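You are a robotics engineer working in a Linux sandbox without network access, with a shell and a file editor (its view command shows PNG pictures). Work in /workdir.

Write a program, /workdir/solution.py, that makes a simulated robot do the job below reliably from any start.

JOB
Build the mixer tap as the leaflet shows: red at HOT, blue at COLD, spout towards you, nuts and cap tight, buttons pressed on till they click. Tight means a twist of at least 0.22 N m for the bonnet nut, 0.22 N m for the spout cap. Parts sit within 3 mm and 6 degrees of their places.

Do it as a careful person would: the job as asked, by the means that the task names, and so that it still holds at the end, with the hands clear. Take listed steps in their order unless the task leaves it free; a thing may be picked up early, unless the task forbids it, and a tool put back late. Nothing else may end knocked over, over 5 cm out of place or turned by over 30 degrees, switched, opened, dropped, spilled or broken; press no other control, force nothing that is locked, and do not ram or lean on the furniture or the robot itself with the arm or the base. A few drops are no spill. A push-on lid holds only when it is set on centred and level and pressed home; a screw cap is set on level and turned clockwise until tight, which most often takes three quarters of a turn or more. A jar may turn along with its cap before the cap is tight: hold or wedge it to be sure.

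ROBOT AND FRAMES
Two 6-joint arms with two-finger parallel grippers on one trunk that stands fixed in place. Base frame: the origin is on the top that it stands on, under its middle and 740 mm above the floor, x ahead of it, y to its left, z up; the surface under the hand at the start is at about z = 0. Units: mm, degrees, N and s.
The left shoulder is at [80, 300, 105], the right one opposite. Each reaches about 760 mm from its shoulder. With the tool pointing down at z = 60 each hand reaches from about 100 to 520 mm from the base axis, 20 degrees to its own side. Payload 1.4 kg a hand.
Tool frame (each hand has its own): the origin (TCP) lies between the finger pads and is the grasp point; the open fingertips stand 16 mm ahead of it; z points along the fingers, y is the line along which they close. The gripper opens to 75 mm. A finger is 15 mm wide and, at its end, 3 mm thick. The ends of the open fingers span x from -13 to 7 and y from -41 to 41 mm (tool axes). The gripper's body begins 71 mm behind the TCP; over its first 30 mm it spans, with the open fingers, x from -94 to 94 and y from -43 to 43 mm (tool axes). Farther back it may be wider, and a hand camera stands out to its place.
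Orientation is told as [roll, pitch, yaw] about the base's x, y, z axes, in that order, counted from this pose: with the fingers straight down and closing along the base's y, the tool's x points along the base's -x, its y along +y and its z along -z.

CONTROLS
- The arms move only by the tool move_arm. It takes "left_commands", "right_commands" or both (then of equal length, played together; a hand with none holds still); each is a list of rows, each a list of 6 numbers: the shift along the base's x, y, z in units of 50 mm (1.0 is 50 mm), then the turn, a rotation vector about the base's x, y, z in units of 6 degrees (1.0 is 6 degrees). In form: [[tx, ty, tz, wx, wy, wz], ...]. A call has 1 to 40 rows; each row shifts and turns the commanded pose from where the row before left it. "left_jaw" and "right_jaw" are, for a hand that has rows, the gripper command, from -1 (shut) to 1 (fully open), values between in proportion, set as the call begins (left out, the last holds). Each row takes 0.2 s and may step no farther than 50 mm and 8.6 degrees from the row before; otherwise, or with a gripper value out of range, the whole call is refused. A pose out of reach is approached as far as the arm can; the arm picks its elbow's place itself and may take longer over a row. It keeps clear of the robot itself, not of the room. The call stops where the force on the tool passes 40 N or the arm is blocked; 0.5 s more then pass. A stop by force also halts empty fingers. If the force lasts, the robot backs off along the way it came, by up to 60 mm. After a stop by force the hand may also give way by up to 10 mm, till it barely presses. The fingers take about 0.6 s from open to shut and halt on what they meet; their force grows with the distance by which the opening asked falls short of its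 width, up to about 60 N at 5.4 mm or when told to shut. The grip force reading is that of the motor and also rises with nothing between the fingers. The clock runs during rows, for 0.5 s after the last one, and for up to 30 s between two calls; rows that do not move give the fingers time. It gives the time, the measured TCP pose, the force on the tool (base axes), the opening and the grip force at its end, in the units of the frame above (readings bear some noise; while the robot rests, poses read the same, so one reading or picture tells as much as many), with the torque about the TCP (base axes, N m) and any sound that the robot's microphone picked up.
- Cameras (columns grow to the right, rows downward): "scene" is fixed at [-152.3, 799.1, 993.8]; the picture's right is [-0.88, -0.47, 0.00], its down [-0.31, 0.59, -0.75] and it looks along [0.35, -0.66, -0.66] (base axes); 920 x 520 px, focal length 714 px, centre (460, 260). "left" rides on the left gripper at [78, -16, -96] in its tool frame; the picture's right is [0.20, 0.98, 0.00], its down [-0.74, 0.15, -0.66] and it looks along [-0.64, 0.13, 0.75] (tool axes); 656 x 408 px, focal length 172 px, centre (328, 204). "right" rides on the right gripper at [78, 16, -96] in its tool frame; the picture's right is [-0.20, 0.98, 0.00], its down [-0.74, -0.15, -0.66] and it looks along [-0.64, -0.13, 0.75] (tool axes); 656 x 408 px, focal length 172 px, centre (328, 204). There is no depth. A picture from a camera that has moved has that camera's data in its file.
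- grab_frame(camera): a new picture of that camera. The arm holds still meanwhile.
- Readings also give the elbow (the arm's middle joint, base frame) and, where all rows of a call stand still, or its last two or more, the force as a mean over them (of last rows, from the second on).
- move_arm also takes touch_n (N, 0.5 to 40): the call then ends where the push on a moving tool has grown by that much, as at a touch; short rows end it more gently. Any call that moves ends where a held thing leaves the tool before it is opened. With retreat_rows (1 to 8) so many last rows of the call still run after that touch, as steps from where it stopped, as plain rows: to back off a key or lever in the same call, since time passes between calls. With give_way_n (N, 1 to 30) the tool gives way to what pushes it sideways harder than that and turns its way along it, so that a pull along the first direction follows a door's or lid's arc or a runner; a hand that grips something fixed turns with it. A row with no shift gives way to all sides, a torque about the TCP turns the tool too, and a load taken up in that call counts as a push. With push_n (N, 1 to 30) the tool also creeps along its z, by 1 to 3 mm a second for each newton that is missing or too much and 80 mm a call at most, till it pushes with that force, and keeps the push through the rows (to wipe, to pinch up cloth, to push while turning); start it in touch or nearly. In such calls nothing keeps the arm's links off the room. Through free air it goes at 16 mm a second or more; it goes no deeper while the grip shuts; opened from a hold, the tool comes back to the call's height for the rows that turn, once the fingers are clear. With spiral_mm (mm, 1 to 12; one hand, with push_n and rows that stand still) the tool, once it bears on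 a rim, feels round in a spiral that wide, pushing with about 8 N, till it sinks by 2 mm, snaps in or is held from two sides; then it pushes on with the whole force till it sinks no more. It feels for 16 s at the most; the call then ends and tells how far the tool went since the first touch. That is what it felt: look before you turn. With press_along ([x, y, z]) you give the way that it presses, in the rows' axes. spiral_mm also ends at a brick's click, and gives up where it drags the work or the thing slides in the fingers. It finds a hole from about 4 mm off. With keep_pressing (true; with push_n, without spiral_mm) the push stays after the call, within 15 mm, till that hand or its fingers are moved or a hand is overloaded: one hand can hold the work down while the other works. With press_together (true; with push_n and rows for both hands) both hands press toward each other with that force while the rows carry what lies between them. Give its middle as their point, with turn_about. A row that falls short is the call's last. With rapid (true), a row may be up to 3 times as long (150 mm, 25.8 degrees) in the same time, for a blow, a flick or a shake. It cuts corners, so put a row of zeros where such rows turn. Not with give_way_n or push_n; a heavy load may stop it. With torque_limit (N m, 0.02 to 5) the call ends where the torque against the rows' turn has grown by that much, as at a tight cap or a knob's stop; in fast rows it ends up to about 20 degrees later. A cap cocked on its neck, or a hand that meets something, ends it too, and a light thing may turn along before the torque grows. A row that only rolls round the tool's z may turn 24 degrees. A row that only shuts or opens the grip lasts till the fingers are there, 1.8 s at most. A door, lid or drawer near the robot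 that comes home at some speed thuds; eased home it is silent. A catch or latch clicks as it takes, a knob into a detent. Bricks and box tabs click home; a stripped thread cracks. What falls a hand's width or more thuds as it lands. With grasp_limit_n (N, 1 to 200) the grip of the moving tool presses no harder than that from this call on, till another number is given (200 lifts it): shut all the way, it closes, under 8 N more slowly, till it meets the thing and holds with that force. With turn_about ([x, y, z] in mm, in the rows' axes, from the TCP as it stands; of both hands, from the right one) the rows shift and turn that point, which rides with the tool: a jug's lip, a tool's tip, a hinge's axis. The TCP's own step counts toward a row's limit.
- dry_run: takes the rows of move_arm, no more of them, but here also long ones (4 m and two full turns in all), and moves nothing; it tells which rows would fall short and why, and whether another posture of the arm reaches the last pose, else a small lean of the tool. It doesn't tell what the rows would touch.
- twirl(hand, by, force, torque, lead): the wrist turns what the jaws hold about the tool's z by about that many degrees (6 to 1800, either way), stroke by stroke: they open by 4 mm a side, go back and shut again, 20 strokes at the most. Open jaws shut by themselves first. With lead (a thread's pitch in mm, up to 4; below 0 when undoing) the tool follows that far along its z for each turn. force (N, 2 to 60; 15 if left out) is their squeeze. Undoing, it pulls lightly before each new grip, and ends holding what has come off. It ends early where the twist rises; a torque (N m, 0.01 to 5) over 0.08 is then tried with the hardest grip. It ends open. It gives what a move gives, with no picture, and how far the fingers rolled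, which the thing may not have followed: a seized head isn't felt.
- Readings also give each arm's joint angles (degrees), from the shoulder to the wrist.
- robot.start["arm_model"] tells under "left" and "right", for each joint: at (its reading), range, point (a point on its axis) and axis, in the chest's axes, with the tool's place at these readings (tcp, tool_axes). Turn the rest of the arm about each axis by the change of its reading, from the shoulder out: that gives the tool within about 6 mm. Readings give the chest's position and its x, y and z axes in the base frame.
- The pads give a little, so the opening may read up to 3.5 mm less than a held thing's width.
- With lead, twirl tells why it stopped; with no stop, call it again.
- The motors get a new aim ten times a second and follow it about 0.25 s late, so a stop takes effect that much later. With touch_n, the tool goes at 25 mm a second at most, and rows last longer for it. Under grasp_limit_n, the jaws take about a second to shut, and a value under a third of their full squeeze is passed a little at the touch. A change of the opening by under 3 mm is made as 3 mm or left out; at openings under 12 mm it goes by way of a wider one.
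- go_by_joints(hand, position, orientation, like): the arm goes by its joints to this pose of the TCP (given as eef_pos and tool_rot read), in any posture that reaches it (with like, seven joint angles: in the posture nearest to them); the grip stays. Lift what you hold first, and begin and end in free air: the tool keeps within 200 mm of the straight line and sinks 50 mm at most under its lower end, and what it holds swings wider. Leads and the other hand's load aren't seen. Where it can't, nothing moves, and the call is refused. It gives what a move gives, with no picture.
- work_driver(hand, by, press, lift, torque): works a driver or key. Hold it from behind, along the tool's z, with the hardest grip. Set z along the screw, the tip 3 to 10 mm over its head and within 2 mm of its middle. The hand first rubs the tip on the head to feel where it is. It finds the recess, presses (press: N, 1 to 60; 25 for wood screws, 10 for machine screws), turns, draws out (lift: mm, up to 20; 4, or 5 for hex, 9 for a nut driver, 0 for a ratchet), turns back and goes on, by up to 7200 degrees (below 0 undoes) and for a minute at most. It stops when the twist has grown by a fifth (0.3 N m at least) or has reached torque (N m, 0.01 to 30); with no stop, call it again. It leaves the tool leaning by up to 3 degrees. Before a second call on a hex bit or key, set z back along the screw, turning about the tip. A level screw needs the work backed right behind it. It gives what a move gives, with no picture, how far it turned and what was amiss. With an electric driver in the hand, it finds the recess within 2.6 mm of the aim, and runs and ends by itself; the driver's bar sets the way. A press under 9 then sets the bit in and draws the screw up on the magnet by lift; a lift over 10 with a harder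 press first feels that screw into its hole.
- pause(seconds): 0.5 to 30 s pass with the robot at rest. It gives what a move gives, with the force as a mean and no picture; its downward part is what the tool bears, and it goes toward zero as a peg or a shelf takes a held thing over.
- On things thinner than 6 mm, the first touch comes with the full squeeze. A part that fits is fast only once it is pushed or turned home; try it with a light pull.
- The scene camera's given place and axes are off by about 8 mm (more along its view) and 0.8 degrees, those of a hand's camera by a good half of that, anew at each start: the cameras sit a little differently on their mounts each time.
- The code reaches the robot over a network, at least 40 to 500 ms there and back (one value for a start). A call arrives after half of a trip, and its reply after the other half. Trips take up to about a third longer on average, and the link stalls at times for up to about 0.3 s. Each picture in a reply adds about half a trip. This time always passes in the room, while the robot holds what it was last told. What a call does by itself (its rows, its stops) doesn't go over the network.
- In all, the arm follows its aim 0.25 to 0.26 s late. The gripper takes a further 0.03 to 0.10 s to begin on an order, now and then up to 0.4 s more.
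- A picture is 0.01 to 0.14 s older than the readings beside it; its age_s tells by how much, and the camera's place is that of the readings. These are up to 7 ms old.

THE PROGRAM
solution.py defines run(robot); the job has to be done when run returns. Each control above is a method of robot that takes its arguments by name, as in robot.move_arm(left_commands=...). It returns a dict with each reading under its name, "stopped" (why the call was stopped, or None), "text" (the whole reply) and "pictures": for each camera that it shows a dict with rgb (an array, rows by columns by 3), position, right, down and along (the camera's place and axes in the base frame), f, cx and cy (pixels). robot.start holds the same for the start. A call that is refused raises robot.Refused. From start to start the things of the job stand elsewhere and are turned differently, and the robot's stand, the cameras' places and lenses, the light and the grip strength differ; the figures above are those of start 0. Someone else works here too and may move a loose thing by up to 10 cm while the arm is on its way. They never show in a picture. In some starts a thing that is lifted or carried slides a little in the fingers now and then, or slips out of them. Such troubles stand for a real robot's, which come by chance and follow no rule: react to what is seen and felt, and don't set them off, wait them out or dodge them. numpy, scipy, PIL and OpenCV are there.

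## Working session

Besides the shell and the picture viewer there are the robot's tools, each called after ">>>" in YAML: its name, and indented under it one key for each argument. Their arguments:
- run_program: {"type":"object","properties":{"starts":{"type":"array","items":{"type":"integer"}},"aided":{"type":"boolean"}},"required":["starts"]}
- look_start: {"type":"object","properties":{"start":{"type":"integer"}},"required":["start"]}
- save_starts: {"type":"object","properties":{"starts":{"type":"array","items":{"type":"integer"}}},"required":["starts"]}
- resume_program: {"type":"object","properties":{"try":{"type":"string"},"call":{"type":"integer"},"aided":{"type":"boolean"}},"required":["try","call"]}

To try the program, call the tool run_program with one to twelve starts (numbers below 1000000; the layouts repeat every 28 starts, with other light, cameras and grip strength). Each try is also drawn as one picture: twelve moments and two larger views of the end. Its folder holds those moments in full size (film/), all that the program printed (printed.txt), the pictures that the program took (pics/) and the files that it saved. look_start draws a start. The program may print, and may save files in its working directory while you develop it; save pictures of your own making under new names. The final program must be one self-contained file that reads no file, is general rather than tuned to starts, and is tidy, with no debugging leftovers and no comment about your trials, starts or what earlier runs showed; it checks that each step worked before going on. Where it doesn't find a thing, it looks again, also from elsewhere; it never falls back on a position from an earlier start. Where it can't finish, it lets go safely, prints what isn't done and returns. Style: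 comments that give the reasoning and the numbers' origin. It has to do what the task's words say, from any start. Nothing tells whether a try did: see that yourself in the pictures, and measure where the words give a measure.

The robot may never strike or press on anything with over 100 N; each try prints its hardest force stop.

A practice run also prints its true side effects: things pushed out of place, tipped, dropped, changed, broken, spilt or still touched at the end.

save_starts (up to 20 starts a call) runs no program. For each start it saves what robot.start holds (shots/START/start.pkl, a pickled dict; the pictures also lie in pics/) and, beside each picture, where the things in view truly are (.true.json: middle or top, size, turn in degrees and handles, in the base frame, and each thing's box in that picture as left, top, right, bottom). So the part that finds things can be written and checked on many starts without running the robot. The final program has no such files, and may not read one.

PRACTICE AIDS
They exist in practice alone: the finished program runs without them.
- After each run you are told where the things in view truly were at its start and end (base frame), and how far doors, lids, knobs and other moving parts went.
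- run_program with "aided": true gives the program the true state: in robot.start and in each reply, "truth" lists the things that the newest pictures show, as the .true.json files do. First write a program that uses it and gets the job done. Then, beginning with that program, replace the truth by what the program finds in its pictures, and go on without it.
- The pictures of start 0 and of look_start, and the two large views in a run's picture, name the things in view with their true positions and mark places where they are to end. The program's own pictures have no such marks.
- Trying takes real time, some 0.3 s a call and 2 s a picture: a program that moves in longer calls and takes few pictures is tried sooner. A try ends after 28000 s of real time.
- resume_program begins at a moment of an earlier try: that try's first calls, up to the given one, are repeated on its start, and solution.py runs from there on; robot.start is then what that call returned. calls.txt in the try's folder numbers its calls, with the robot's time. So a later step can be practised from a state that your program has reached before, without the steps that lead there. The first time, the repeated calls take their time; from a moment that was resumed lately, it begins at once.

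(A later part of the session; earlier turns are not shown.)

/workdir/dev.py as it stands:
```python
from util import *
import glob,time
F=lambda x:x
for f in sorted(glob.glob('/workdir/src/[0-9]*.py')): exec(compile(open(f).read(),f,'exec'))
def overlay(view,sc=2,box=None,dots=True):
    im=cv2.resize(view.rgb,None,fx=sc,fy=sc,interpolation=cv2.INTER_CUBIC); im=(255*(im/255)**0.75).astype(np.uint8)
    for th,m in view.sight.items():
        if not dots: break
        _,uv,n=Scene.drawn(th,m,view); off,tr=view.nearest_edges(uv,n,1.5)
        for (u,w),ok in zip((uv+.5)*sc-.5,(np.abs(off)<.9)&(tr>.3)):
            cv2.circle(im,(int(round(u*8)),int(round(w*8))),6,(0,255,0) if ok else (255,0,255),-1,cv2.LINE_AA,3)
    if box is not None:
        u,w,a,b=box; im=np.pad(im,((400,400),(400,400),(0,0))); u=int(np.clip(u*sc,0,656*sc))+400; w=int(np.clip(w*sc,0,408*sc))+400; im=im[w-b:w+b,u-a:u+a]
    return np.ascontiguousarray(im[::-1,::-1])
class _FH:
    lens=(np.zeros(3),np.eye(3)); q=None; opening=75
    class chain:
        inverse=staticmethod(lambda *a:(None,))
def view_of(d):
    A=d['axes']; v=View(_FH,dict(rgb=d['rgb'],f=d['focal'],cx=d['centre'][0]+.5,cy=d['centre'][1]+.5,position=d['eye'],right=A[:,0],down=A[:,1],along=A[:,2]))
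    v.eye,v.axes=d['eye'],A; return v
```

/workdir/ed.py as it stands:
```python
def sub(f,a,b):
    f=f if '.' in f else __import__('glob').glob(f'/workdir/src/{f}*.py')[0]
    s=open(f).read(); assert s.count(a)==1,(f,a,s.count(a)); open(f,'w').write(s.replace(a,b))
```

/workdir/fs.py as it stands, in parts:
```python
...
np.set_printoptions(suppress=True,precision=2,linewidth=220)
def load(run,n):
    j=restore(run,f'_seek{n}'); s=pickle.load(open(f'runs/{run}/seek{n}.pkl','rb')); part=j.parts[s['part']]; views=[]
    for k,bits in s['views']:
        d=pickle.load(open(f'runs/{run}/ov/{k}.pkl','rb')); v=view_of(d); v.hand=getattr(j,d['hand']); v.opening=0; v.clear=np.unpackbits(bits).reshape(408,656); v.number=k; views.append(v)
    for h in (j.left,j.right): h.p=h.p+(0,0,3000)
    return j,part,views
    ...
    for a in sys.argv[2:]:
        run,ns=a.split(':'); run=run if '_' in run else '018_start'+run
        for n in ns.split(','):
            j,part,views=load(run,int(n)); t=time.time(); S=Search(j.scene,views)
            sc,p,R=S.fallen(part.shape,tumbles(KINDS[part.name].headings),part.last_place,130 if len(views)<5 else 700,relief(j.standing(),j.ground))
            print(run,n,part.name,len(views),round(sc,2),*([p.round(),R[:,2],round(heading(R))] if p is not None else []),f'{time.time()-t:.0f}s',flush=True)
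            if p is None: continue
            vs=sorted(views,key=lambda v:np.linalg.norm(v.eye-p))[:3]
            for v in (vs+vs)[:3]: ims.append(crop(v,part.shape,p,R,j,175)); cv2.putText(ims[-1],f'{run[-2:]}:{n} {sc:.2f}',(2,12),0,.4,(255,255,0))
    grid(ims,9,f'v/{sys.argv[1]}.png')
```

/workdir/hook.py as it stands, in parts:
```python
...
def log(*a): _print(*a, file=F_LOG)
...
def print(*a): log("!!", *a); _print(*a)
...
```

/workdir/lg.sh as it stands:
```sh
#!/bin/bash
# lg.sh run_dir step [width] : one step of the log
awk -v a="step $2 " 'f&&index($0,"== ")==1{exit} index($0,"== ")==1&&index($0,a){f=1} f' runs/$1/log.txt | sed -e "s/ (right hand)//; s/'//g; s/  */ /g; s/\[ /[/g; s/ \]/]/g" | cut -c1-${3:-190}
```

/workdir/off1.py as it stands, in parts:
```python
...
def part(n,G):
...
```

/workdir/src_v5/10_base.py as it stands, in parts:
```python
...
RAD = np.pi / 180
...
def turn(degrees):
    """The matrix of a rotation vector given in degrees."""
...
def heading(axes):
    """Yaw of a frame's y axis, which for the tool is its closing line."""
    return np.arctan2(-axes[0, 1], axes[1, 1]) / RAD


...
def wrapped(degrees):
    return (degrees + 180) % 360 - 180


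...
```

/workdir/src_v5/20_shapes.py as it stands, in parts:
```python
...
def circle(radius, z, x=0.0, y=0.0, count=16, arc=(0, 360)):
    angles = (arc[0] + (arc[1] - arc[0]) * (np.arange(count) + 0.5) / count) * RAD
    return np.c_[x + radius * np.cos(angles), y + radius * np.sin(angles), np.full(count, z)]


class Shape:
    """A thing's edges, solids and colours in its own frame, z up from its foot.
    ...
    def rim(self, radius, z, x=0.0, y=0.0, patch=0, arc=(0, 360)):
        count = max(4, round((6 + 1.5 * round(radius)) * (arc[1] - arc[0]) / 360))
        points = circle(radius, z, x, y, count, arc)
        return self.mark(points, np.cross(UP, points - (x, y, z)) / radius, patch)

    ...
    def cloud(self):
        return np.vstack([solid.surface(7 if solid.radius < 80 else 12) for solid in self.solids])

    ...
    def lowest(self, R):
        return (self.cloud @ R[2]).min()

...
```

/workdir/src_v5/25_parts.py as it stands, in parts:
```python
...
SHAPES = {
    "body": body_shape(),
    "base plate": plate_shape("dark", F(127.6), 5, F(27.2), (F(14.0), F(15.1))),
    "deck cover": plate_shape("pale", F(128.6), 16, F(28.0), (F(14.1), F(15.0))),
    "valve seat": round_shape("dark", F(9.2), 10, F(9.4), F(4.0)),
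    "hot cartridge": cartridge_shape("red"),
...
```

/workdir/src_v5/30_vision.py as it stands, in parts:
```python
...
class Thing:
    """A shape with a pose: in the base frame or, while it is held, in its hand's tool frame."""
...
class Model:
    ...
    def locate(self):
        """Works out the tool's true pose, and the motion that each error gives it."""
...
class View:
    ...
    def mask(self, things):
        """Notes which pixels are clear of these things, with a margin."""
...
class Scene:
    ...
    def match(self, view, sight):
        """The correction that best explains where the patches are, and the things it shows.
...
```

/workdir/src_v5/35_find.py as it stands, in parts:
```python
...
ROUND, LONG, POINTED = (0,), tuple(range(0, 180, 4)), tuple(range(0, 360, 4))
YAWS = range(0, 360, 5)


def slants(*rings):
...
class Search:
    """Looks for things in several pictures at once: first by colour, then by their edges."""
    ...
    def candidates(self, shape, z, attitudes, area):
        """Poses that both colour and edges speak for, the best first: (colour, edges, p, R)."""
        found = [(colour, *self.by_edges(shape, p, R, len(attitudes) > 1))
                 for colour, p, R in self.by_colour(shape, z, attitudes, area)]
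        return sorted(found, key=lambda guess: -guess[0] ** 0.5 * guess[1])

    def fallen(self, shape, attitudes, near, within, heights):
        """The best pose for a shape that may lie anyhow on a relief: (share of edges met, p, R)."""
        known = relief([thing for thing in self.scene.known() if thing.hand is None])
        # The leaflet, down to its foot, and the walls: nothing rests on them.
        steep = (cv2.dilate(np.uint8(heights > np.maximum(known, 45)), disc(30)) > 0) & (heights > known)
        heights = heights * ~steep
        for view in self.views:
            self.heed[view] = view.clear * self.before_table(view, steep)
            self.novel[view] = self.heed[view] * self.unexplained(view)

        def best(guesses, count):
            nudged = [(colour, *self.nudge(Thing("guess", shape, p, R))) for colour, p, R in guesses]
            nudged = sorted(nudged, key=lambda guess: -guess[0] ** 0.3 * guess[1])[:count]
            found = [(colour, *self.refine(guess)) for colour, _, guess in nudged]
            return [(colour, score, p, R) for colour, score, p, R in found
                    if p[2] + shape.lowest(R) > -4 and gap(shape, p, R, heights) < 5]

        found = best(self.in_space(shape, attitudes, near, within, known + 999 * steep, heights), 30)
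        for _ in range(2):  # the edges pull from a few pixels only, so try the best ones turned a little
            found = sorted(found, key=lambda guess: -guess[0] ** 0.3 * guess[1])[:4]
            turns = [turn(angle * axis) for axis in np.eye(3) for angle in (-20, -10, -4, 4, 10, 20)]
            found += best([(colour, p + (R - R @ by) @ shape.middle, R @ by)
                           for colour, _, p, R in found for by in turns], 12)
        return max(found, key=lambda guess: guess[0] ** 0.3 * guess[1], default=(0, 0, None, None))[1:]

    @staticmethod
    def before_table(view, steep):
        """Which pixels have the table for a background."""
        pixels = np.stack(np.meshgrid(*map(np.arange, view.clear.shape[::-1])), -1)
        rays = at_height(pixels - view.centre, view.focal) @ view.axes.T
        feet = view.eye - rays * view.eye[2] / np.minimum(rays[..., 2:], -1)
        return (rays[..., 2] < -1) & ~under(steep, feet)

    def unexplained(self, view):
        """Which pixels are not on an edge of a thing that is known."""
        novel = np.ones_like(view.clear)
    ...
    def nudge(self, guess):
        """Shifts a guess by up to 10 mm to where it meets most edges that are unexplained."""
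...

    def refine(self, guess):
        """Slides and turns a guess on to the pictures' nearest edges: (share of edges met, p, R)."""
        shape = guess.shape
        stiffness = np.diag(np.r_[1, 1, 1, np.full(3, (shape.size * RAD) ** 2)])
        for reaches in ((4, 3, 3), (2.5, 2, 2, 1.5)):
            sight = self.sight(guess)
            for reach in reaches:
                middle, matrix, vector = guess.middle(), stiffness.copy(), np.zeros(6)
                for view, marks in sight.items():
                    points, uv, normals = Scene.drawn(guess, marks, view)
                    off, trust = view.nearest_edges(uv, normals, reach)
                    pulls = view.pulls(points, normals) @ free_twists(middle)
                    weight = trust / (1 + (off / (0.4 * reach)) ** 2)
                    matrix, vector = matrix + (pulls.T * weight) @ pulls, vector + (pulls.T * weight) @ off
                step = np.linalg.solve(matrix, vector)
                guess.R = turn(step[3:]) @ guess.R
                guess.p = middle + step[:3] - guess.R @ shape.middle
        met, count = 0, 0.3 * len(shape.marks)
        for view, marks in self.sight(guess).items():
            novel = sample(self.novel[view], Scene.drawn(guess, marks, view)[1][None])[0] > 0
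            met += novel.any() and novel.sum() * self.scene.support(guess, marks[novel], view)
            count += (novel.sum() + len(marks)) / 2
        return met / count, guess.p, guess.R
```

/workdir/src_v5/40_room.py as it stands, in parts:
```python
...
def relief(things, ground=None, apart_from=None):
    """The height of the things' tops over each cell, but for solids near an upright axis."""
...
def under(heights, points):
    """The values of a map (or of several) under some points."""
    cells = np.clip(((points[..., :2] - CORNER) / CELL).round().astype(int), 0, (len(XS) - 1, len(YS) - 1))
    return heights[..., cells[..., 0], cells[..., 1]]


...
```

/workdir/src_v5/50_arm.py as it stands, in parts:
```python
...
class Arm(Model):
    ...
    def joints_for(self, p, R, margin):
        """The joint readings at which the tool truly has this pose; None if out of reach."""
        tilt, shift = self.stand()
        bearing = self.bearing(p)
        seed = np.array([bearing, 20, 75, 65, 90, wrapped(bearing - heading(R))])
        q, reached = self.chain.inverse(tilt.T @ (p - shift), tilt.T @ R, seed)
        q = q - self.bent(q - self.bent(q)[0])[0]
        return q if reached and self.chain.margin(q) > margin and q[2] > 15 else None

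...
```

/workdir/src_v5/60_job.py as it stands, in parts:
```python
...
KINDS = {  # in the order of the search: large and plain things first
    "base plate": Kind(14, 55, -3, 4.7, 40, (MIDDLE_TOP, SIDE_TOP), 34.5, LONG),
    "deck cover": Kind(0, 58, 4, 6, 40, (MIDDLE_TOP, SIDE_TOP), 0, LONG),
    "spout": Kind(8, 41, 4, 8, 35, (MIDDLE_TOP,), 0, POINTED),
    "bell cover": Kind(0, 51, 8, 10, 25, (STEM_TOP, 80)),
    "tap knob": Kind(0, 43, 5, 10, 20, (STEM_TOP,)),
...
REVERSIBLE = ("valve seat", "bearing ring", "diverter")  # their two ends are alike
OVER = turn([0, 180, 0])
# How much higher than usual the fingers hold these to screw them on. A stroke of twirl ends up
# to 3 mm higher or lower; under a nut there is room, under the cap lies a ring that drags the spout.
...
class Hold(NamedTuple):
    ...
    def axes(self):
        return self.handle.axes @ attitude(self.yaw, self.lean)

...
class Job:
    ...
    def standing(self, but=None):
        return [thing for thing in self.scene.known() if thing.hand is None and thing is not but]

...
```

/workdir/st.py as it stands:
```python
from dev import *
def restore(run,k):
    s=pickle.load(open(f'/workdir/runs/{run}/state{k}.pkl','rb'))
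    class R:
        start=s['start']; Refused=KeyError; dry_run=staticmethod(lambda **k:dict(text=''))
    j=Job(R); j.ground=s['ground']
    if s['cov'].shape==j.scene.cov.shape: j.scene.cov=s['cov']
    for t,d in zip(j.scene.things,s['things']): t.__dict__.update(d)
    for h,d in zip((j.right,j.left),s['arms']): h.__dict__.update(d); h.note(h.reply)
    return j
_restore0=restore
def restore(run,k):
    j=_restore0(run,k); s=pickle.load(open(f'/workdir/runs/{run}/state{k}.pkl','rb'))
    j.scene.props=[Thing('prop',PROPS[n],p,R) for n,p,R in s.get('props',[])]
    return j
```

View /workdir/v/a.png

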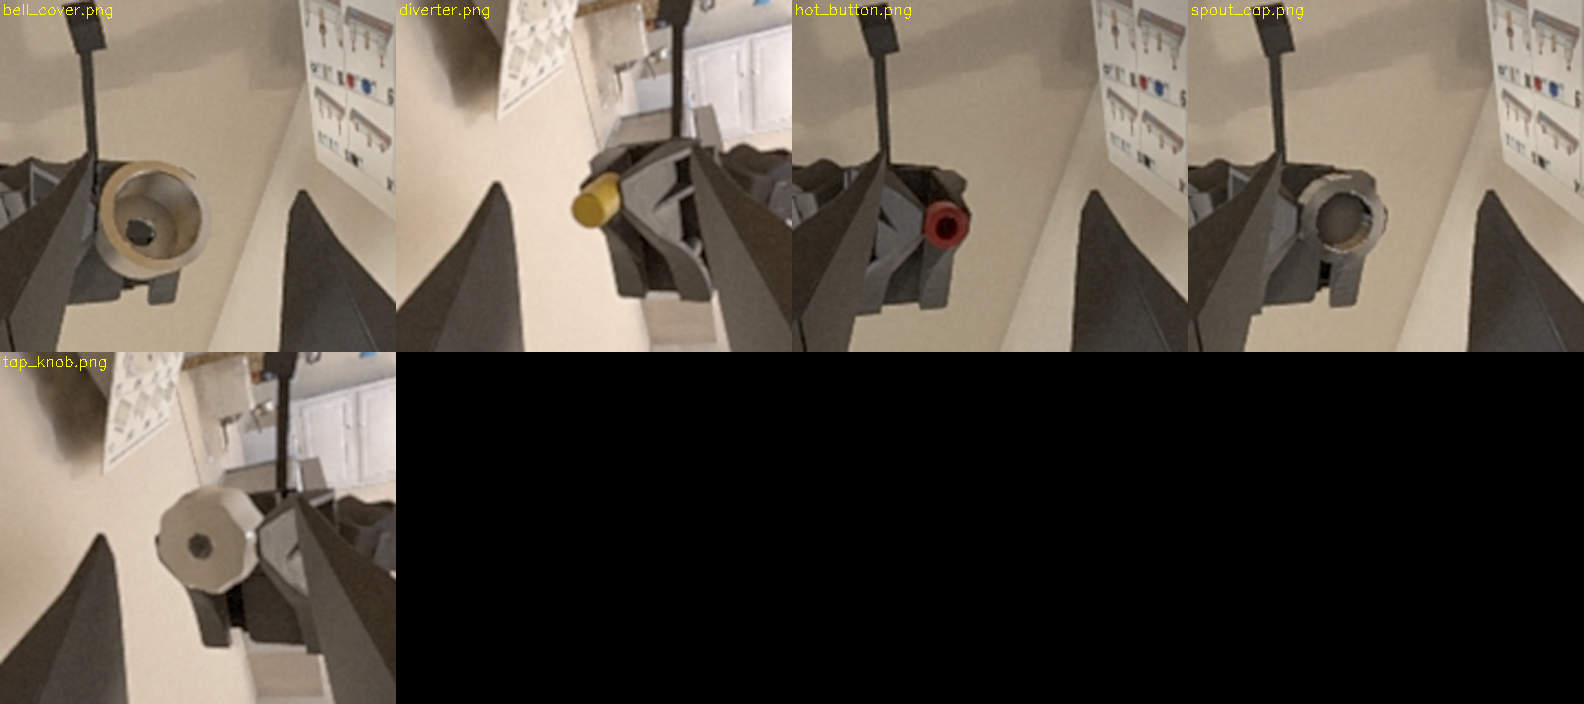

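```bash
cd /workdir
python3 - <<'EOF'
from ed import sub
sub('25','''    """A chamfered cap."""
    radius, brim = F(10.0), F(9.0)
    shape = Shape().rim(radius, brim).rim(F(7.1), 12).rim(F(9.7), 0)''','''    """A chamfered cap with a socket underneath."""
    radius, brim = F(10.0), F(9.0)
    shape = Shape().rim(radius, brim).rim(F(7.1), 12).rim(F(9.7), 0).rim(F(5.3), 0)''')
sub('25','Shape().rim(rim, top).rim(radius, brim).rim(radius, 0)\n','Shape().rim(rim, top).rim(radius, brim).rim(radius, 0).rim(F(13.7), 0)\n')
sub('25','F(7.4), F(23.0))','F(7.4), F(21.0))')
sub('60','''REVERSIBLE = ("valve seat", "bearing ring", "diverter")''','''REVERSIBLE = ("valve seat", "bearing ring", "tap knob", "diverter")''')
EOF
for d in runs/01[89]_start*; do grep -E "SEEK|FALLEN" $d/log.txt | paste - - | grep -E "button|nut|bell|cap|cartr" | awk -v r=${d##*/} '{print r, $0}' | sed -E 's/ +/ /g; s/\[[0-9, ]+\]\s*FALLEN/F/' | cut -c1-150; done | grep -v "138.*cold cart" | awk 'NR<=200' | awk '{k=$1; c[k]++; if(c[k]<=9) print}' | sed -E 's/_start/_/; s/SEEK //; s/axis //; s/ hd.*//' | awk '{ $5="";$6="";$7=""; print}' | cut -c1-110; grep -n -B6 -m1 "cannot reach" runs/019_start116/log.txt | cut -c1-200
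```

```text
018_46 1 deck cover    [29, 30, 31] SEEK 2 hot cartridge [237.9 12.1 45.3] [69, 70, 71]
018_46 FALLEN 3 0.73    [-0.67, 0.75, -0.02]
018_50 1 valve seat    -0. ] [45, 46, 47] SEEK 2 hot cartridge [229.9 26.9 43.8] [57, 58, 59]
018_50 FALLEN 3 0.59    [-0.6, 0.8, -0.03]
018_50 5 cold button    122.9] [221, 222, 223] SEEK 6 bearing ring [ 182.3 -342.1 0. ] [225, 226, 227]
018_50 7 spout cap    -0.4] [228, 229, 230] SEEK 8 bearing ring [ 182.4 -341.9 0. ] [232, 233, 234]
018_50 9 spout cap    -0. ] [235, 236, 237] SEEK 10 spout [ 421.3 -321.2 113.7] [275, 276, 277]
018_51 2 hot cartridge    [62, 63, 64] SEEK 3 bell cover [ 331.6 -287.2 122.5] [153, 154, 155]
018_55 FALLEN 3 0.58    9.8] [-0.49, -0.87, 0.03]
018_55 FALLEN 3 0.72    [-0.89, 0.45, -0.0]
018_55 6 bonnet nut    122.6] F 3 0.63 [ 434.3 -304.2 2.8] [-0.12, -0.01, 0.99]
018_55 7 bell cover    0.3] [157, 158, 159] SEEK 8 bonnet nut [ 433.4 -311.9 0.3] [254, 255, 256]
018_55 FALLEN 3 0.57    5.1] [0.1, 0.44, 0.89]
018_57 1 hot cartridge    [70, 71, 72] SEEK 2 cold cartridge [ 278.4 -129.9 69.3] [89, 90, 91]
018_57 FALLEN 3 0.69    ] [-1.0, -0.06, 0.0]
018_57 FALLEN 3 0.78    [0.02, 0.0, 1.0]
018_57 FALLEN 3 0.25    [-0.04, -0.17, 0.98]
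018_57 FALLEN 18 0.46    [-0.06, -0.23, 0.97]
018_57 FALLEN 3 0.48    5.8] [0.0, -0.41, 0.91]
018_57 FALLEN 3 0.33    [0.1, -0.17, 0.98]
018_57 FALLEN 18 0.57    3.4] [-0.01, -0.21, 0.98]
018_57 FALLEN 3 0.62    [0.1, 0.04, 0.99]
018_62 1 deck cover    [17, 18, 19] SEEK 2 bonnet nut [ 320. -293.3 123.6] [113, 114, 115]
018_62 FALLEN 3 0.72    51.1] [-0.01, 0.02, 1.0]
018_65 4 hot cartridge    F 2 0.7 [183.3 169.4 7.8] [-0.31, -0.95, 0.01]
018_65 5 cold cartridge    F 2 0.59 [265.2 142.8 8.1] [-1.0, -0.04, 0.06]
018_65 6 tap knob    [98, 99, 100] SEEK 7 bonnet nut [324.6 -89.4 121.8] [117, 118, 119]
018_65 FALLEN 3 0.72    [0.04, -0.04, 1.0]
018_65 FALLEN 3 0.35    [0.19, -0.27, 0.94]
018_65 FALLEN 18 0.35    [-0.19, -0.19, 0.96]
018_65 FALLEN 3 0.46    0.1] [0.08, 0.15, 0.99]
018_70 1 cold cartridge    F 2 0.61 [341. 184. 4.5] [0.01, -0.01, 1.0]
018_70 2 bonnet nut    44.3] [119, 120, 121] SEEK 3 bell cover [ 395.9 -328.9 90.1] [158, 159, 160]
018_70 6 hot button    [211, 212, 213] SEEK 7 diverter [271.8 -74.7 107.4] [243, 244, 245]
019_112 2 bonnet nut    0.2] 130 F 3 0.77 [ 415. -145.9 0.2] [-0.02, 0.0, 1.0]
019_112 7 hot button    -0.2] 130 F 3 0.69 [ 166.5 -128.5 -0.4] [-0.03, -0.07, 1.0]
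019_112 8 hot button    -0.4] 50 F 6 0.83 [ 165.8 -129.3 9.2] [0.15, 0.05, -0.99]
019_112 9 hot button    59.5] 130 F 3 0.72 [ 164.1 -123.9 9.3] [0.15, -0.09, -0.98]
019_112 10 hot button    130 F 3 0.71 [214. -0.8 12. ] [0.12, 0.12, -0.99]
019_112 11 hot button    130 F 3 0.72 [255.6 -2.9 14. ] [-0.07, 0.4, -0.91]
019_112 12 hot button    130 F 3 0.73 [252.9 1.6 12.9] [0.14, 0.21, -0.97]
019_112 13 hot button    130 F 3 0.71 [253. 1.4 12.6] [0.12, 0.16, -0.98]
019_112 14 hot button    130 F 3 0.71 [254.6 5.3 12.8] [0.18, 0.15, -0.97]
019_115 1 spout cap    -0.3] 130 F 3 0.76 [ 138.2 -391.5 -0.8] [-0.01, 0.02, 1.0]
019_116 6 cold button    -0.1] 130 F 3 0.75 [ 228.4 -171.1 10.4] [0.42, -0.33, -0.84]
019_121 1 bonnet nut    117. ] 130 F 3 0.73 [ 449.3 -169. 14.2] [0.03, -0.0, -1.0]
019_121 2 bonnet nut    130 F 3 0.68 [240.4 -17.4 18.5] [0.98, 0.18, 0.06]
019_121 3 bonnet nut    50 F 6 0.76 [239.9 -17.3 19.2] [0.98, 0.18, 0.02]
019_121 4 bonnet nut    130 F 3 0.68 [240.3 1.2 -1.4] [-0.08, 0.01, 1.0]
019_121 5 bonnet nut    50 F 6 0.69 [239.7 1.3 -0.8] [-0.02, -0.0, 1.0]
019_121 6 bell cover    118.9] 130 F 3 0.73 [ 403.2 -194.9 1.4] [0.01, -0.0, 1.0]
019_121 7 bell cover    0.5] 130 F 3 0.61 [ 463.3 -314.7 0.8] [-0.0, -0.01, 1.0]
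019_121 8 bell cover    0.8] 50 F 6 0.65 [ 463. -315. 0.9] [0.0, -0.0, 1.0]
019_123 1 bonnet nut    64.8] 130 F 3 0.74 [ 447. -125.1 0.5] [0.01, -0.0, 1.0]
019_138 19 hot button    -0.3] 130 F 3 0.72 [ 222.6 -216. 9.4] [0.1, 0.13, -0.99]
310-  483 #283 l travel/travel 16 {'left_jaw': 1.0} tcp [-63.4 411.9 149.8] F [-0.6  0.6 -0.3] w 75.0 g 0.1
311-  LOOK 106 <genexpr>/view_from cold cartridge sup 0.77 at [  4.2 396.7   5.6] tilt [0. 0.] hd 0.2 sw 0.29 
312-  487 #285 l travel/travel 16 {'left_jaw': 1.0} tcp [-63.3 413.8 150.3] F [-1.8 -0.7  0.1] w 75.0 g 0.1
313-  LOOK 107 <genexpr>/view_from cold cartridge sup 0.25 at [  4.2 396.7   5.6] tilt [0. 0.] hd 0.2 sw 0.29 {'cold cartridge': 0.25, 'tap knob': 0.26}
314-  SEEK 4 diverter [280.9 211.2   6.1] 130 [105, 106, 107]
315-  FALLEN 3 0.62 [283.5 211.   28.2] axis [-0.0, -0.08, -1.0] hd 15 4s
316:!! Leaving out a viewpoint: the left hand cannot reach [264. 218. 148.].
```

```bash
cd /workdir && python3 - <<'EOF'
from st import *
np.set_printoptions(suppress=True,precision=1,linewidth=220)
j=restore('019_start116','_seek4'); h=j.left
print(h.p,h.q,heading(h.R),h.R[:,2].round(2), h.joints_for(h.p,h.R,-9))
EOF
grep -E "SEEK|FALLEN" runs/019_start116/log.txt | cut -c1-110 | sed -n 9,20p
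```

```text
[263.5 217.6 148.5] [ 31.8 -33.1 124.3  62.9  90.8 -59.8] -90.92484549657433 [ 0.4 -0.2 -0.9] None
  SEEK 5 diverter [283.5 211.   28.2] 50 [105, 106, 107]
  FALLEN 3 0.62 [283.5 211.   28.2] axis [-0.0, -0.08, -1.0] hd -25 3s
  SEEK 6 cold button [ 230.9 -172.6   -0.1] 130 [207, 208, 209]
  FALLEN 3 0.75 [ 228.4 -171.1   10.4] axis [0.42, -0.33, -0.84] hd -7 5s
  SEEK 7 tap knob [ 300. -100.    0.] 130 [219, 220, 221]
  FALLEN 3 0.32 [325.5 -97.2  97.8] axis [-0.99, 0.11, 0.02] hd 11 6s
  SEEK 8 tap knob [325.5 -97.2  97.8] 50 [219, 220, 221, 222, 223, 224]
  FALLEN 6 0.39 [323.2 -93.9 107.4] axis [0.02, -0.08, -1.0] hd 26 9s
  SEEK 9 tap knob [ 300. -100.    0.] 700 [219, 220, 221, 222, 223, 224, 225, 226, 227, 228, 229, 230, 231, 23
  FALLEN 22 0.51 [575.4 155.5  13.9] axis [-0.78, 0.06, 0.62] hd 3 14s
  SEEK 10 tap knob [575.4 155.5  13.9] 50 [219, 220, 221, 222, 223, 224, 225, 226, 227, 228, 229, 230, 231, 23
  FALLEN 25 0.31 [581.8 150.8   0.7] axis [-0.17, 0.11, 0.98] hd -1 6s
```

```bash
cd /workdir && python3 - <<'EOF'
from ed import sub
sub('50','seed = np.array([bearing, 20, 75, 65, 90, wrapped(bearing - heading(R))])','''# The left arm's joints are the mirror image of the right one's.
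        seed = np.array([self.side * bearing, 20, 75, 65, 90, self.side * wrapped(bearing - heading(R))])''')
from st import *
np.set_printoptions(suppress=True,precision=1,linewidth=220)
j=restore('019_start116','_seek4'); rng=np.random.default_rng(0)
for h in (j.left,j.right):
    bad=0;n=0
    while n<1500:
        q=rng.uniform([-70,-60,35,-20,20,-115],[70,90,170,86,160,115]); h.q=q; h.locate()
        if h.R[2,2]>-.45 or not 0<h.p[2]<250 or np.linalg.norm(h.p[:2]-h.chain.points[0][:2])<100 or h.p[0]<60: continue
        n+=1; r=h.joints_for(h.p,h.R,-9)
        if r is None or np.abs(r-q).max()>1: bad+=1; (bad<4) and print(q,h.p,r)
    print(h.name,bad)
EOF
```

```text
[-48.4 -30.6 169.   82.   48.4  90.1] [159.7 189.6  56. ] None
[  20.4  -25.9  156.6   82.   119.7 -112.5] [137.1 390.9  38.9] None
left 2
[-30.2 -10.1 164.5  84.9  59.3 108.4] [  89.  -183.3   54.6] None
[ 14.4 -55.2 166.2  78.9  40.4 111.8] [  62.  -144.    64.9] None
[  58.5    1.5  158.7   72.   129.1 -107.3] [ 202.6 -338.5   44.5] None
right 3
```

```bash
cd /workdir && python3 - <<'EOF'
from ed import sub
sub('35','''        return max(found, key=lambda guess: guess[0] ** 0.3 * guess[1], default=(0, 0, None, None))[1:]
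''','''        return max(found, key=lambda guess: guess[0] ** 0.3 * guess[1], default=(0, 0, None, None))[1:]

    def both_ends(self, shape, p, R, heights):
        """Fits a round shape both ways up, flat if it stands on the bare table: (share of edges met, p, R)."""
        middle, top = p + shape.top / 2 * R[:, 2], shape.top / 2
        flat = (abs(R[2, 2]) > 0.8 and p[2] + shape.lowest(R) < 6
                and not under(heights, middle + circle(shape.cloud[:, 0].max() - 1, 0)).any())
        if flat:
            middle, R = np.r_[middle[:2], top], np.eye(3)
        guesses = [Thing("guess", shape, middle - top * axes[:, 2], axes) for axes in (R, R @ OVER)]
        return [self.refine(self.nudge(guess)[1], tilts=not flat) for guess in guesses]
''')
sub('35','''    def refine(self, guess):''','''    def refine(self, guess, tilts=True):''')
sub('35','np.full(3, (shape.size * RAD) ** 2)])','np.full(3, (shape.size * RAD) ** 2 if tilts else 1e9)])')
sub('60','OVER = turn([0, 180, 0])\n','')
sub('35','YAWS = range(0, 360, 5)\n','YAWS = range(0, 360, 5)\nOVER = turn([0, 180, 0])\n')
s=open('fs.py').read()
s=s.replace("part.last_place,130 if len(views)<5 else 700,","*NEAR[0],").replace("    for k,bits in s['views']:","    NEAR[0]=(s['near'],s['within']) if 'near' in s else (part.last_place,130 if len(s['views'])<5 else 700)\n    for k,bits in s['views']:").replace("def load(","NEAR=[None]\ndef load(")
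s=s.replace("            if p is None: continue\n","            if p is None: continue\n            if KINDS[part.name].headings==ROUND:\n                e=S.both_ends(part.shape,p,R,relief(j.standing(),j.ground)); print('      ',[(round(a,2),b.round(1),c[:,2].round(2)) for a,b,c in e]); sc,p,R=max(e,key=lambda g:g[0])\n")
s=s.replace("run=run if '_' in run else '018_start'+run","run=run if '_' in run else ('018_start' if int(run)<100 else '019_start')+run")
open('fs.py','w').write(s)
EOF
export OMP_NUM_THREADS=1; (python3 fs.py a 112:2,7,8,9,10,11,15 115:1 116:6 138:19 > /tmp/a.txt &  python3 fs.py b 121:1,2,3,4,6,7 123:1 50:5,7 70:6 > /tmp/b.txt; wait); cat /tmp/a.txt /tmp/b.txt | sed -E 's/array|np.float64//g; s/ +/ /g'
```

```text
019_start112 2 bonnet nut 3 0.77 [ 415. -146. 0.] [-0.02 0. 1. ] -1 6s
 [((0.76), ([ 414.7, -145.9, 0.3]), ([0., 0., 1.])), ((0.49), ([ 414.9, -145.9, 13. ]), ([-0., -0., -1.]))]
019_start112 7 hot button 3 0.67 [ 166. -129. -0.] [-0.02 -0.05 1. ] 0 5s
 [((0.67), ([ 166.3, -129.1, -0.2]), ([0., 0., 1.])), ((0.59), ([ 166.3, -129. , 8.6]), ([ 0., 0., -1.]))]
019_start112 8 hot button 6 0.72 [ 166. -129. 0.] [-0.02 -0.05 1. ] 4 3s
 [((0.7), ([ 166.3, -129.2, 0.1]), ([0., 0., 1.])), ((0.61), ([ 166.2, -129.1, 8.8]), ([ 0., 0., -1.]))]
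019_start112 9 hot button 3 0.65 [ 165. -124. 0.] [-0.03 -0.06 1. ] -1 5s
 [((0.63), ([ 164.9, -124.1, 0.1]), ([0., 0., 1.])), ((0.5), ([ 164.7, -123.9, 8.5]), ([ 0., 0., -1.]))]
019_start112 10 hot button 3 0.74 [214. -1. 12.] [ 0.14 0.06 -0.99] 160 6s
 [((0.62), ([214.2, -0.4, 4.1]), ([0., 0., 1.])), ((0.7), ([214.1, -0.5, 11.6]), ([ 0., 0., -1.]))]
019_start112 11 hot button 3 0.71 [255. -2. 12.] [ 0.19 0.09 -0.98] 49 6s
 [((0.65), ([255.5, -1.3, 4.5]), ([0., 0., 1.])), ((0.67), ([255.6, -1.5, 12.2]), ([ 0., 0., -1.]))]
019_start112 15 hot button 3 0.69 [255. 0. 12.] [ 0.2 0.08 -0.98] -31 6s
 [((0.65), ([254.7, 0.6, 4.5]), ([0., 0., 1.])), ((0.67), ([254.9, 0.4, 12. ]), ([ 0., 0., -1.]))]
019_start115 1 spout cap 3 0.74 [ 138. -391. -1.] [-0.01 0.02 1. ] -4 6s
 [((0.71), ([ 138.1, -391.1, -0.9]), ([-0., 0., 1.])), ((0.33), ([ 138.7, -390.3, 26. ]), ([ 0., 0., -1.]))]
019_start116 6 cold button 3 0.63 [ 231. -172. 1.] [ 0.03 -0.05 1. ] -10 5s
 [((0.63), ([ 230.7, -172.6, 0.9]), ([0., 0., 1.])), ((0.56), ([ 230.5, -172.6, 9.7]), ([ 0., 0., -1.]))]
019_start138 19 hot button 3 0.68 [ 223. -216. 0.] [ 0.01 -0.05 1. ] -10 5s
 [((0.66), ([ 223.1, -216. , 0.2]), ([0., 0., 1.])), ((0.51), ([ 222.8, -215.8, 8.9]), ([ 0., 0., -1.]))]
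019_start121 1 bonnet nut 3 0.73 [ 449. -169. 14.] [ 0.03 -0. -1. ] -129 6s
 [((0.38), ([ 449.6, -168.9, 9.1]), ([0., 0., 1.])), ((0.73), ([ 449.3, -169. , 14.3]), ([ 0., 0., -1.]))]
019_start121 2 bonnet nut 3 0.68 [240. -17. 19.] [0.98 0.18 0.06] 8 6s
 [((0.67), ([240.4, -17.4, 18.5]), ([0.98, 0.18, 0.06])), ((0.63), ([253.7, -14.4, 17.3]), ([-0.98, -0.18, -0.04]))]
019_start121 3 bonnet nut 6 0.76 [240. -17. 19.] [0.98 0.18 0.02] 10 4s
 [((0.75), ([239.9, -17.3, 19.3]), ([0.98, 0.18, 0.02])), ((0.65), ([253.4, -14.5, 18.9]), ([-0.98, -0.19, -0.02]))]
019_start121 4 bonnet nut 3 0.68 [240. 1. -1.] [-0.08 0.01 1. ] 16 5s
 [((0.65), ([239.6, 1.3, -0.9]), ([-0., -0., 1.])), ((0.45), ([239.1, 1.6, 12.2]), ([ 0., 0., -1.]))]
019_start121 6 bell cover 3 0.73 [ 403. -195. 1.] [ 0.01 -0. 1. ] -3 7s
 [((0.71), ([ 403.3, -194.9, 1.5]), ([0., 0., 1.])), ((0.47), ([ 403.3, -194.9, 34.8]), ([-0., -0., -1.]))]
019_start121 7 bell cover 3 0.62 [ 463. -315. 1.] [-0. -0.01 1. ] 0 7s
 [((0.61), ([ 463.3, -315. , 0.8]), ([-0., -0., 1.])), ((0.46), ([ 463.3, -315.2, 34.1]), ([-0., 0., -1.]))]
019_start123 1 bonnet nut 3 0.74 [ 447. -125. 0.] [ 0.01 -0. 1. ] -22 7s
 [((0.74), ([ 447.2, -125.1, 0.5]), ([0., 0., 1.])), ((0.52), ([ 447.4, -125. , 13.7]), ([-0., -0., -1.]))]
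018_start50 5 cold button 3 0.38 [ 281. -299. 21.] [ 0.99 -0.01 0.11] 1 6s
 [((0.25), ([ 282.2, -288.6, 10. ]), ([0.99, 0. , 0.16])), ((0.13), ([ 288.2, -291.1, 27. ]), ([-0.92, -0.02, -0.39]))]
018_start50 7 spout cap 3 0.73 [ 238. -424. -0.] [-0.03 0.03 1. ] 6 5s
 [((0.68), ([ 237.8, -423.2, -0.4]), ([-0., 0., 1.])), ((0.33), ([ 239.8, -419.7, 20.5]), ([-0., -0., -1.]))]
018_start70 6 hot button 3 0.63 [247. -67. 1.] [-0.06 -0.02 1. ] 0 5s
 [((0.62), ([246.7, -66.9, 0.7]), ([0., 0., 1.])), ((0.53), ([246.6, -66.7, 8.8]), ([ 0., 0., -1.]))]
```

```bash
cd /workdir && cat > t20.py <<'EOF'
from st import *
import sys
np.set_printoptions(suppress=True,precision=2,linewidth=220)
def views_of(j,run,ns):
    vs=[]
    for k in ns:
        d=pickle.load(open(f'runs/{run}/ov/{k}.pkl','rb')); v=view_of(d); v.hand=getattr(j,d['hand']); v.opening=75; v.number=k
        v.hand.p,v.hand.R=d['tool']; v.mask([v.hand.fingers]); vs.append(v)
    return vs
for run in sys.argv[1:]:
    run='019_start'+run; j=restore(run,0); vs=views_of(j,run,range(1,17)); print(run,[(p.name,p.p) for p in j.parts if p.name=='tap knob'])
    for name in ('tap knob','bell cover','spout cap','valve seat','bearing ring'):
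        out=[]; t=time.time()
        for v in vs:
            S=Search(j.scene,[v]); out+=[(round(float(c),2),round(float(e),2),p[:2].round().tolist(),v.number) for c,e,p,R in S.candidates(SHAPES[name],0,[np.eye(3)],relief(j.standing()+j.scene.props)<3)]
        print(' ',name,sorted(out,key=lambda g:-g[0]*g[1])[:5 if name=='tap knob' else 2],f'{time.time()-t:.0f}s')
EOF
export OMP_NUM_THREADS=1; (python3 t20.py 138 118 > /tmp/a.txt &  python3 t20.py 116 125 > /tmp/b.txt; wait); cat /tmp/a.txt /tmp/b.txt | sed -E 's/array|np.float64//g; s/ +/ /g'
```

```text
019_start138 [('tap knob', ([404.17, 213.73, 0.19])), ('tap knob', None)]
 tap knob [(0.87, 0.55, [386.0, 218.0], 14), (0.74, 0.56, [626.0, 134.0], 12), (0.73, 0.51, [380.0, 246.0], 16), (0.52, 0.4, [644.0, 151.0], 14), (0.45, 0.46, [637.0, 140.0], 13)] 1s
 bell cover [(0.91, 0.36, [378.0, 214.0], 14), (0.64, 0.41, [387.0, 213.0], 13)] 1s
 spout cap [(1.0, 0.44, [384.0, 244.0], 16), (1.01, 0.4, [639.0, 132.0], 12)] 1s
 valve seat [(0.66, 0.77, [168.0, -47.0], 4), (0.67, 0.64, [168.0, -48.0], 5)] 1s
 bearing ring [(0.43, 0.51, [182.0, -176.0], 14), (0.51, 0.4, [173.0, -168.0], 15)] 1s
019_start118 [('tap knob', ([377.24, 218.5 , 0.23])), ('tap knob', None)]
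 tap knob [(0.69, 0.66, [364.0, 228.0], 13), (0.68, 0.54, [582.0, 125.0], 12), (0.49, 0.53, [437.0, -219.0], 1), (0.5, 0.48, [597.0, 108.0], 14), (0.51, 0.45, [586.0, 120.0], 11)] 1s
 bell cover [(0.81, 0.36, [358.0, 225.0], 13), (0.67, 0.29, [361.0, 206.0], 3)] 1s
 spout cap [(1.09, 0.53, [365.0, 230.0], 13), (1.05, 0.53, [586.0, 124.0], 12)] 1s
 valve seat [(0.76, 0.76, [166.0, -52.0], 4), (0.79, 0.64, [183.0, -124.0], 10)] 0s
 bearing ring [(0.78, 0.56, [232.0, -332.0], 1), (0.31, 0.29, [63.0, -222.0], 5)] 1s
019_start116 [('tap knob', ([392.77, 222.24, 0.31])), ('tap knob', None)]
 tap knob [(0.77, 0.66, [570.0, 156.0], 11), (0.78, 0.62, [576.0, 159.0], 12), (0.65, 0.55, [582.0, 154.0], 14), (0.57, 0.51, [586.0, 158.0], 13), (0.62, 0.33, [554.0, 167.0], 16)] 1s
 bell cover [(0.78, 0.38, [568.0, 160.0], 12), (0.64, 0.33, [386.0, 208.0], 3)] 1s
 spout cap [(1.0, 0.41, [580.0, 162.0], 12), (0.98, 0.37, [588.0, 155.0], 14)] 1s
 valve seat [(0.55, 0.39, [80.0, -214.0], 5), (0.34, 0.41, [582.0, -9.0], 9)] 1s
 bearing ring [(0.76, 0.59, [234.0, -344.0], 1), (0.37, 0.19, [74.0, -388.0], 6)] 1s
019_start125 [('tap knob', ([396.66, 208.51, 0.16])), ('tap knob', None)]
 tap knob [(0.99, 0.68, [510.0, 222.0], 11), (0.97, 0.64, [508.0, 220.0], 12), (0.84, 0.61, [502.0, 214.0], 13), (0.82, 0.51, [516.0, 220.0], 14), (0.74, 0.47, [514.0, 224.0], 15)] 1s
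 bell cover [(0.92, 0.36, [502.0, 221.0], 11), (0.96, 0.33, [498.0, 217.0], 12)] 1s
 spout cap [(1.26, 0.42, [516.0, 222.0], 11), (1.03, 0.51, [506.0, 214.0], 13)] 1s
 valve seat [(0.44, 0.32, [84.0, -212.0], 5), (0.34, 0.4, [361.0, 428.0], 16)] 0s
 bearing ring [(0.35, 0.25, [80.0, -385.0], 6), (0.3, 0.29, [80.0, 215.0], 15)] 1s
```

```bash
cd /workdir && ./lg.sh 019_start116 3 170 | grep -v settle | head -32; python3 - <<'EOF'
import glob,re,collections,numpy as np
D=collections.defaultdict(list); Z=[]
for f in glob.glob('/workdir/runs/019_start*/log.txt'):
    for l in open(f):
        m=re.match(r'  LOOK \d+ (\S+) (.+?) sup ([\d.]+) .*inhand \[(.*?)\]',l)
        if m:
            D[m[2]].append(float(m[3]))
            if m[2]=='valve seat' and m[1].endswith('take'): Z.append(float(m[4].split()[2]))
for k,v in D.items(): print(k,len(v),np.percentile(v,[2,10,50,90]).round(2))
print(sorted(Z))
EOF
```

```text
== valve seat -100.0 step 3 call 152 real 321s
 PLAN right valve seat [232.7 -58.7 0.1] -> [322.7 -294.8 70.7] cost 8 tips [0. 0. 4.5] take 70 0 put 0 0.0 tilt 0 0.1s
 281 #153 r travel/travel 12 {right_jaw: 0.09} tcp [-90.6 136.3 35.3] F [-0.6 -0.3 0.2] w 41.2 g 0.0
 LOOK 61 take/approach valve seat sup 0.89 at [-91.4 135.5 0.1] tilt [0. 0.] hd -0.3 sw -0.23 {base plate: 0.12}
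 283 #155 r take/approach 4 tcp [-91.5 135.3 24.] F [-0.2 0.3 1.4] w 41.2 g 0.2
 LOOK 62 take/approach valve seat sup 0.82 at [-91.4 135.5 0.1] tilt [0. 0.] hd -0.3 sw -0.22 {base plate: 0.04}
 287 #158 r take/take 5 {grasp_limit_n: 40, right_jaw: -1.0} tcp [-92.3 135.4 18.7] F [1. 1.2 1.5] w 17.5 g 36.2
 288 #159 r take/take 4 tcp [-92.6 134.7 32.7] F [0.4 0.2 0.] w 17.5 g 37.0 foot [-92.6 135. 14.1]
 LOOK 63 take/take valve seat sup 0.53 at [-91.6 134.9 13.9] tilt [0.2 0.4] hd -0.5 sw -0.17 inhand [-0.9 -0.3 18.4] -0.0 {base plate: 0.12}
 293 #161 r travel/travel 18 tcp [-0.6 -100.8 101.5] F [1.8 -0.3 1.] w 17.5 g 36.3 foot [0.3 -101.1 83.2]
 LOOK 64 place/insert valve seat sup 0.73 at [0.1 -101.1 83.2] tilt [0.7 -0.1] hd -70.4 sw -0.10 inhand [-0.8 -0.4 18.4] -0.7 
 LOOK 65 insert/align valve seat sup 0.61 at [0.3 -99.5 76.9] tilt [0.5 -0.2] hd -70.5 sw -0.05 inhand [-0.7 -0.4 18.4] -1.2 
 LOOK 66 insert/align valve seat sup 0.81 at [0.3 -99.4 77.] tilt [0.2 -0.2] hd -70.4 sw -0.03 inhand [-0.7 -0.4 18.4] -1.5 
 LOOK 67 insert/align valve seat sup 0.74 at [-0.8 -99.3 76.8] tilt [-0. -0.2] hd -70.9 sw -0.04 inhand [-0.6 -0.4 18.4] -1.4 
 305 #172 r insert/touch 6 {touch_n: 10} tcp [-1. -98.8 90.4] F [0.4 -0.5 5.6] w 17.5 g 36.6 foot [0.1 -99.1 72.1]
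 LOOK 68 insert/arrived valve seat sup 0.65 at [0.2 -99.3 72.7] tilt [-0.5 -0.2] hd -70.8 sw -0.05 inhand [-0.6 -0.4 18.4] -1.2 
 306 #174 r place/insert 3 tcp [-1.5 -100. 96.5] F [-1.3 0.2 -0.9] w 17.5 g 36.1 foot [-0.6 -100.5 78.2]
 LOOK 69 place/insert valve seat sup 0.68 at [-0.6 -100.9 78.1] tilt [0.3 0.4] hd -70.7 sw -0.04 inhand [-0.6 -0.4 18.4] -1.4 
 LOOK 70 insert/align valve seat sup 0.68 at [-1.1 -101. 76.8] tilt [0.2 0.3] hd -70.7 sw -0.03 inhand [-0.6 -0.4 18.4] -1.4 
 LOOK 71 insert/align valve seat sup 0.65 at [-0.4 -99.5 77.2] tilt [0.3 -0.1] hd -70.6 sw -0.02 inhand [-0.6 -0.4 18.4] -1.6 
 LOOK 72 insert/align valve seat sup 0.71 at [-0.1 -99.4 77.3] tilt [0.3 -0.] hd -70.6 sw -0.01 inhand [-0.5 -0.5 18.4] -1.7 {bell cover: 0.32}
 315 #183 r insert/touch 6 {touch_n: 10} tcp [-1.1 -99.7 90.7] F [1.6 -1. 8.6] w 17.5 g 36.6 foot [-0. -100.1 72.4]
 LOOK 73 insert/arrived valve seat sup 0.7 at [0.2 -99.6 72.7] tilt [-0.1 -0.2] hd -70.6 sw -0.01 inhand [-0.5 -0.4 18.4] -1.7 
 317 #185 r place/insert 3 tcp [-2.6 -99.3 94.7] F [-0.7 0. -1.1] w 17.5 g 36.0 foot [-1.6 -99.7 76.4]
 LOOK 74 place/insert valve seat sup 0.61 at [-1.4 -99.6 75.9] tilt [-0.1 -0.1] hd -70.6 sw -0.02 inhand [-0.6 -0.4 18.4] -1.6 
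 LOOK 75 insert/align valve seat sup 0.61 at [0.3 -99.7 78.] tilt [-0.1 -0.] hd -70.6 sw -0.01 inhand [-0.5 -0.5 18.4] -1.7 {bell cover: 0.29}
 322 #190 r insert/touch 6 {touch_n: 10} tcp [-1. -99.5 91.] F [1.8 0.5 5.9] w 17.5 g 36.2 foot [0.2 -99.9 72.7]
 LOOK 76 insert/arrived valve seat sup 0.65 at [0.3 -99.9 72.8] tilt [-0.4 -0.1] hd -70.6 sw -0.02 inhand [-0.5 -0.5 18.4] -1.6 {bell cover: 0.37}
 324 #192 r place/insert 3 tcp [-2.1 -99. 96.8] F [0.3 -0.3 -0.5] w 17.5 g 36.6 foot [-1. -99.5 78.5]
 LOOK 77 place/insert valve seat sup 0.71 at [-1.1 -99.8 78.3] tilt [0.1 -0.] hd -70.6 sw -0.01 inhand [-0.5 -0.5 18.4] -1.7 
 LOOK 78 insert/align valve seat sup 0.68 at [-0.4 -99.9 77.4] tilt [0.1 -0.1] hd -70.6 sw -0.01 inhand [-0.5 -0.5 18.4] -1.7 
 329 #197 r insert/touch 6 {touch_n: 10} tcp [-1.1 -98.7 90.7] F [1.4 0.1 8.2] w 17.5 g 36.5 foot [-0. -99.2 72.4]
base plate 78 [0.47 0.52 0.63 0.73]
deck cover 92 [0.72 0.74 0.83 0.88]
valve seat 143 [0.52 0.58 0.7  0.84]
hot cartridge 94 [0.47 0.6  0.77 0.86]
cold cartridge 128 [0.64 0.73 0.79 0.84]
bonnet nut 207 [0.63 0.68 0.76 0.83]
bell cover 159 [0.58 0.62 0.7  0.76]
tap knob 164 [0.47 0.52 0.62 0.72]
hot button 85 [0.59 0.61 0.74 0.95]
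cold button 41 [0.63 0.66 0.71 0.78]
diverter 53 [0.67 0.76 0.88 0.92]
bearing ring 79 [0.71 0.73 0.8  0.86]
spout 59 [0.44 0.49 0.65 0.75]
spout cap 39 [0.67 0.7  0.75 0.81]
[18.4, 19.2, 19.5, 19.6, 19.7, 19.9, 20.0, 20.0, 20.0, 20.0, 20.1, 20.3, 20.4, 20.4, 20.4, 20.4, 20.5, 20.6, 20.7, 20.7, 21.0, 21.0, 21.0, 21.2]
```

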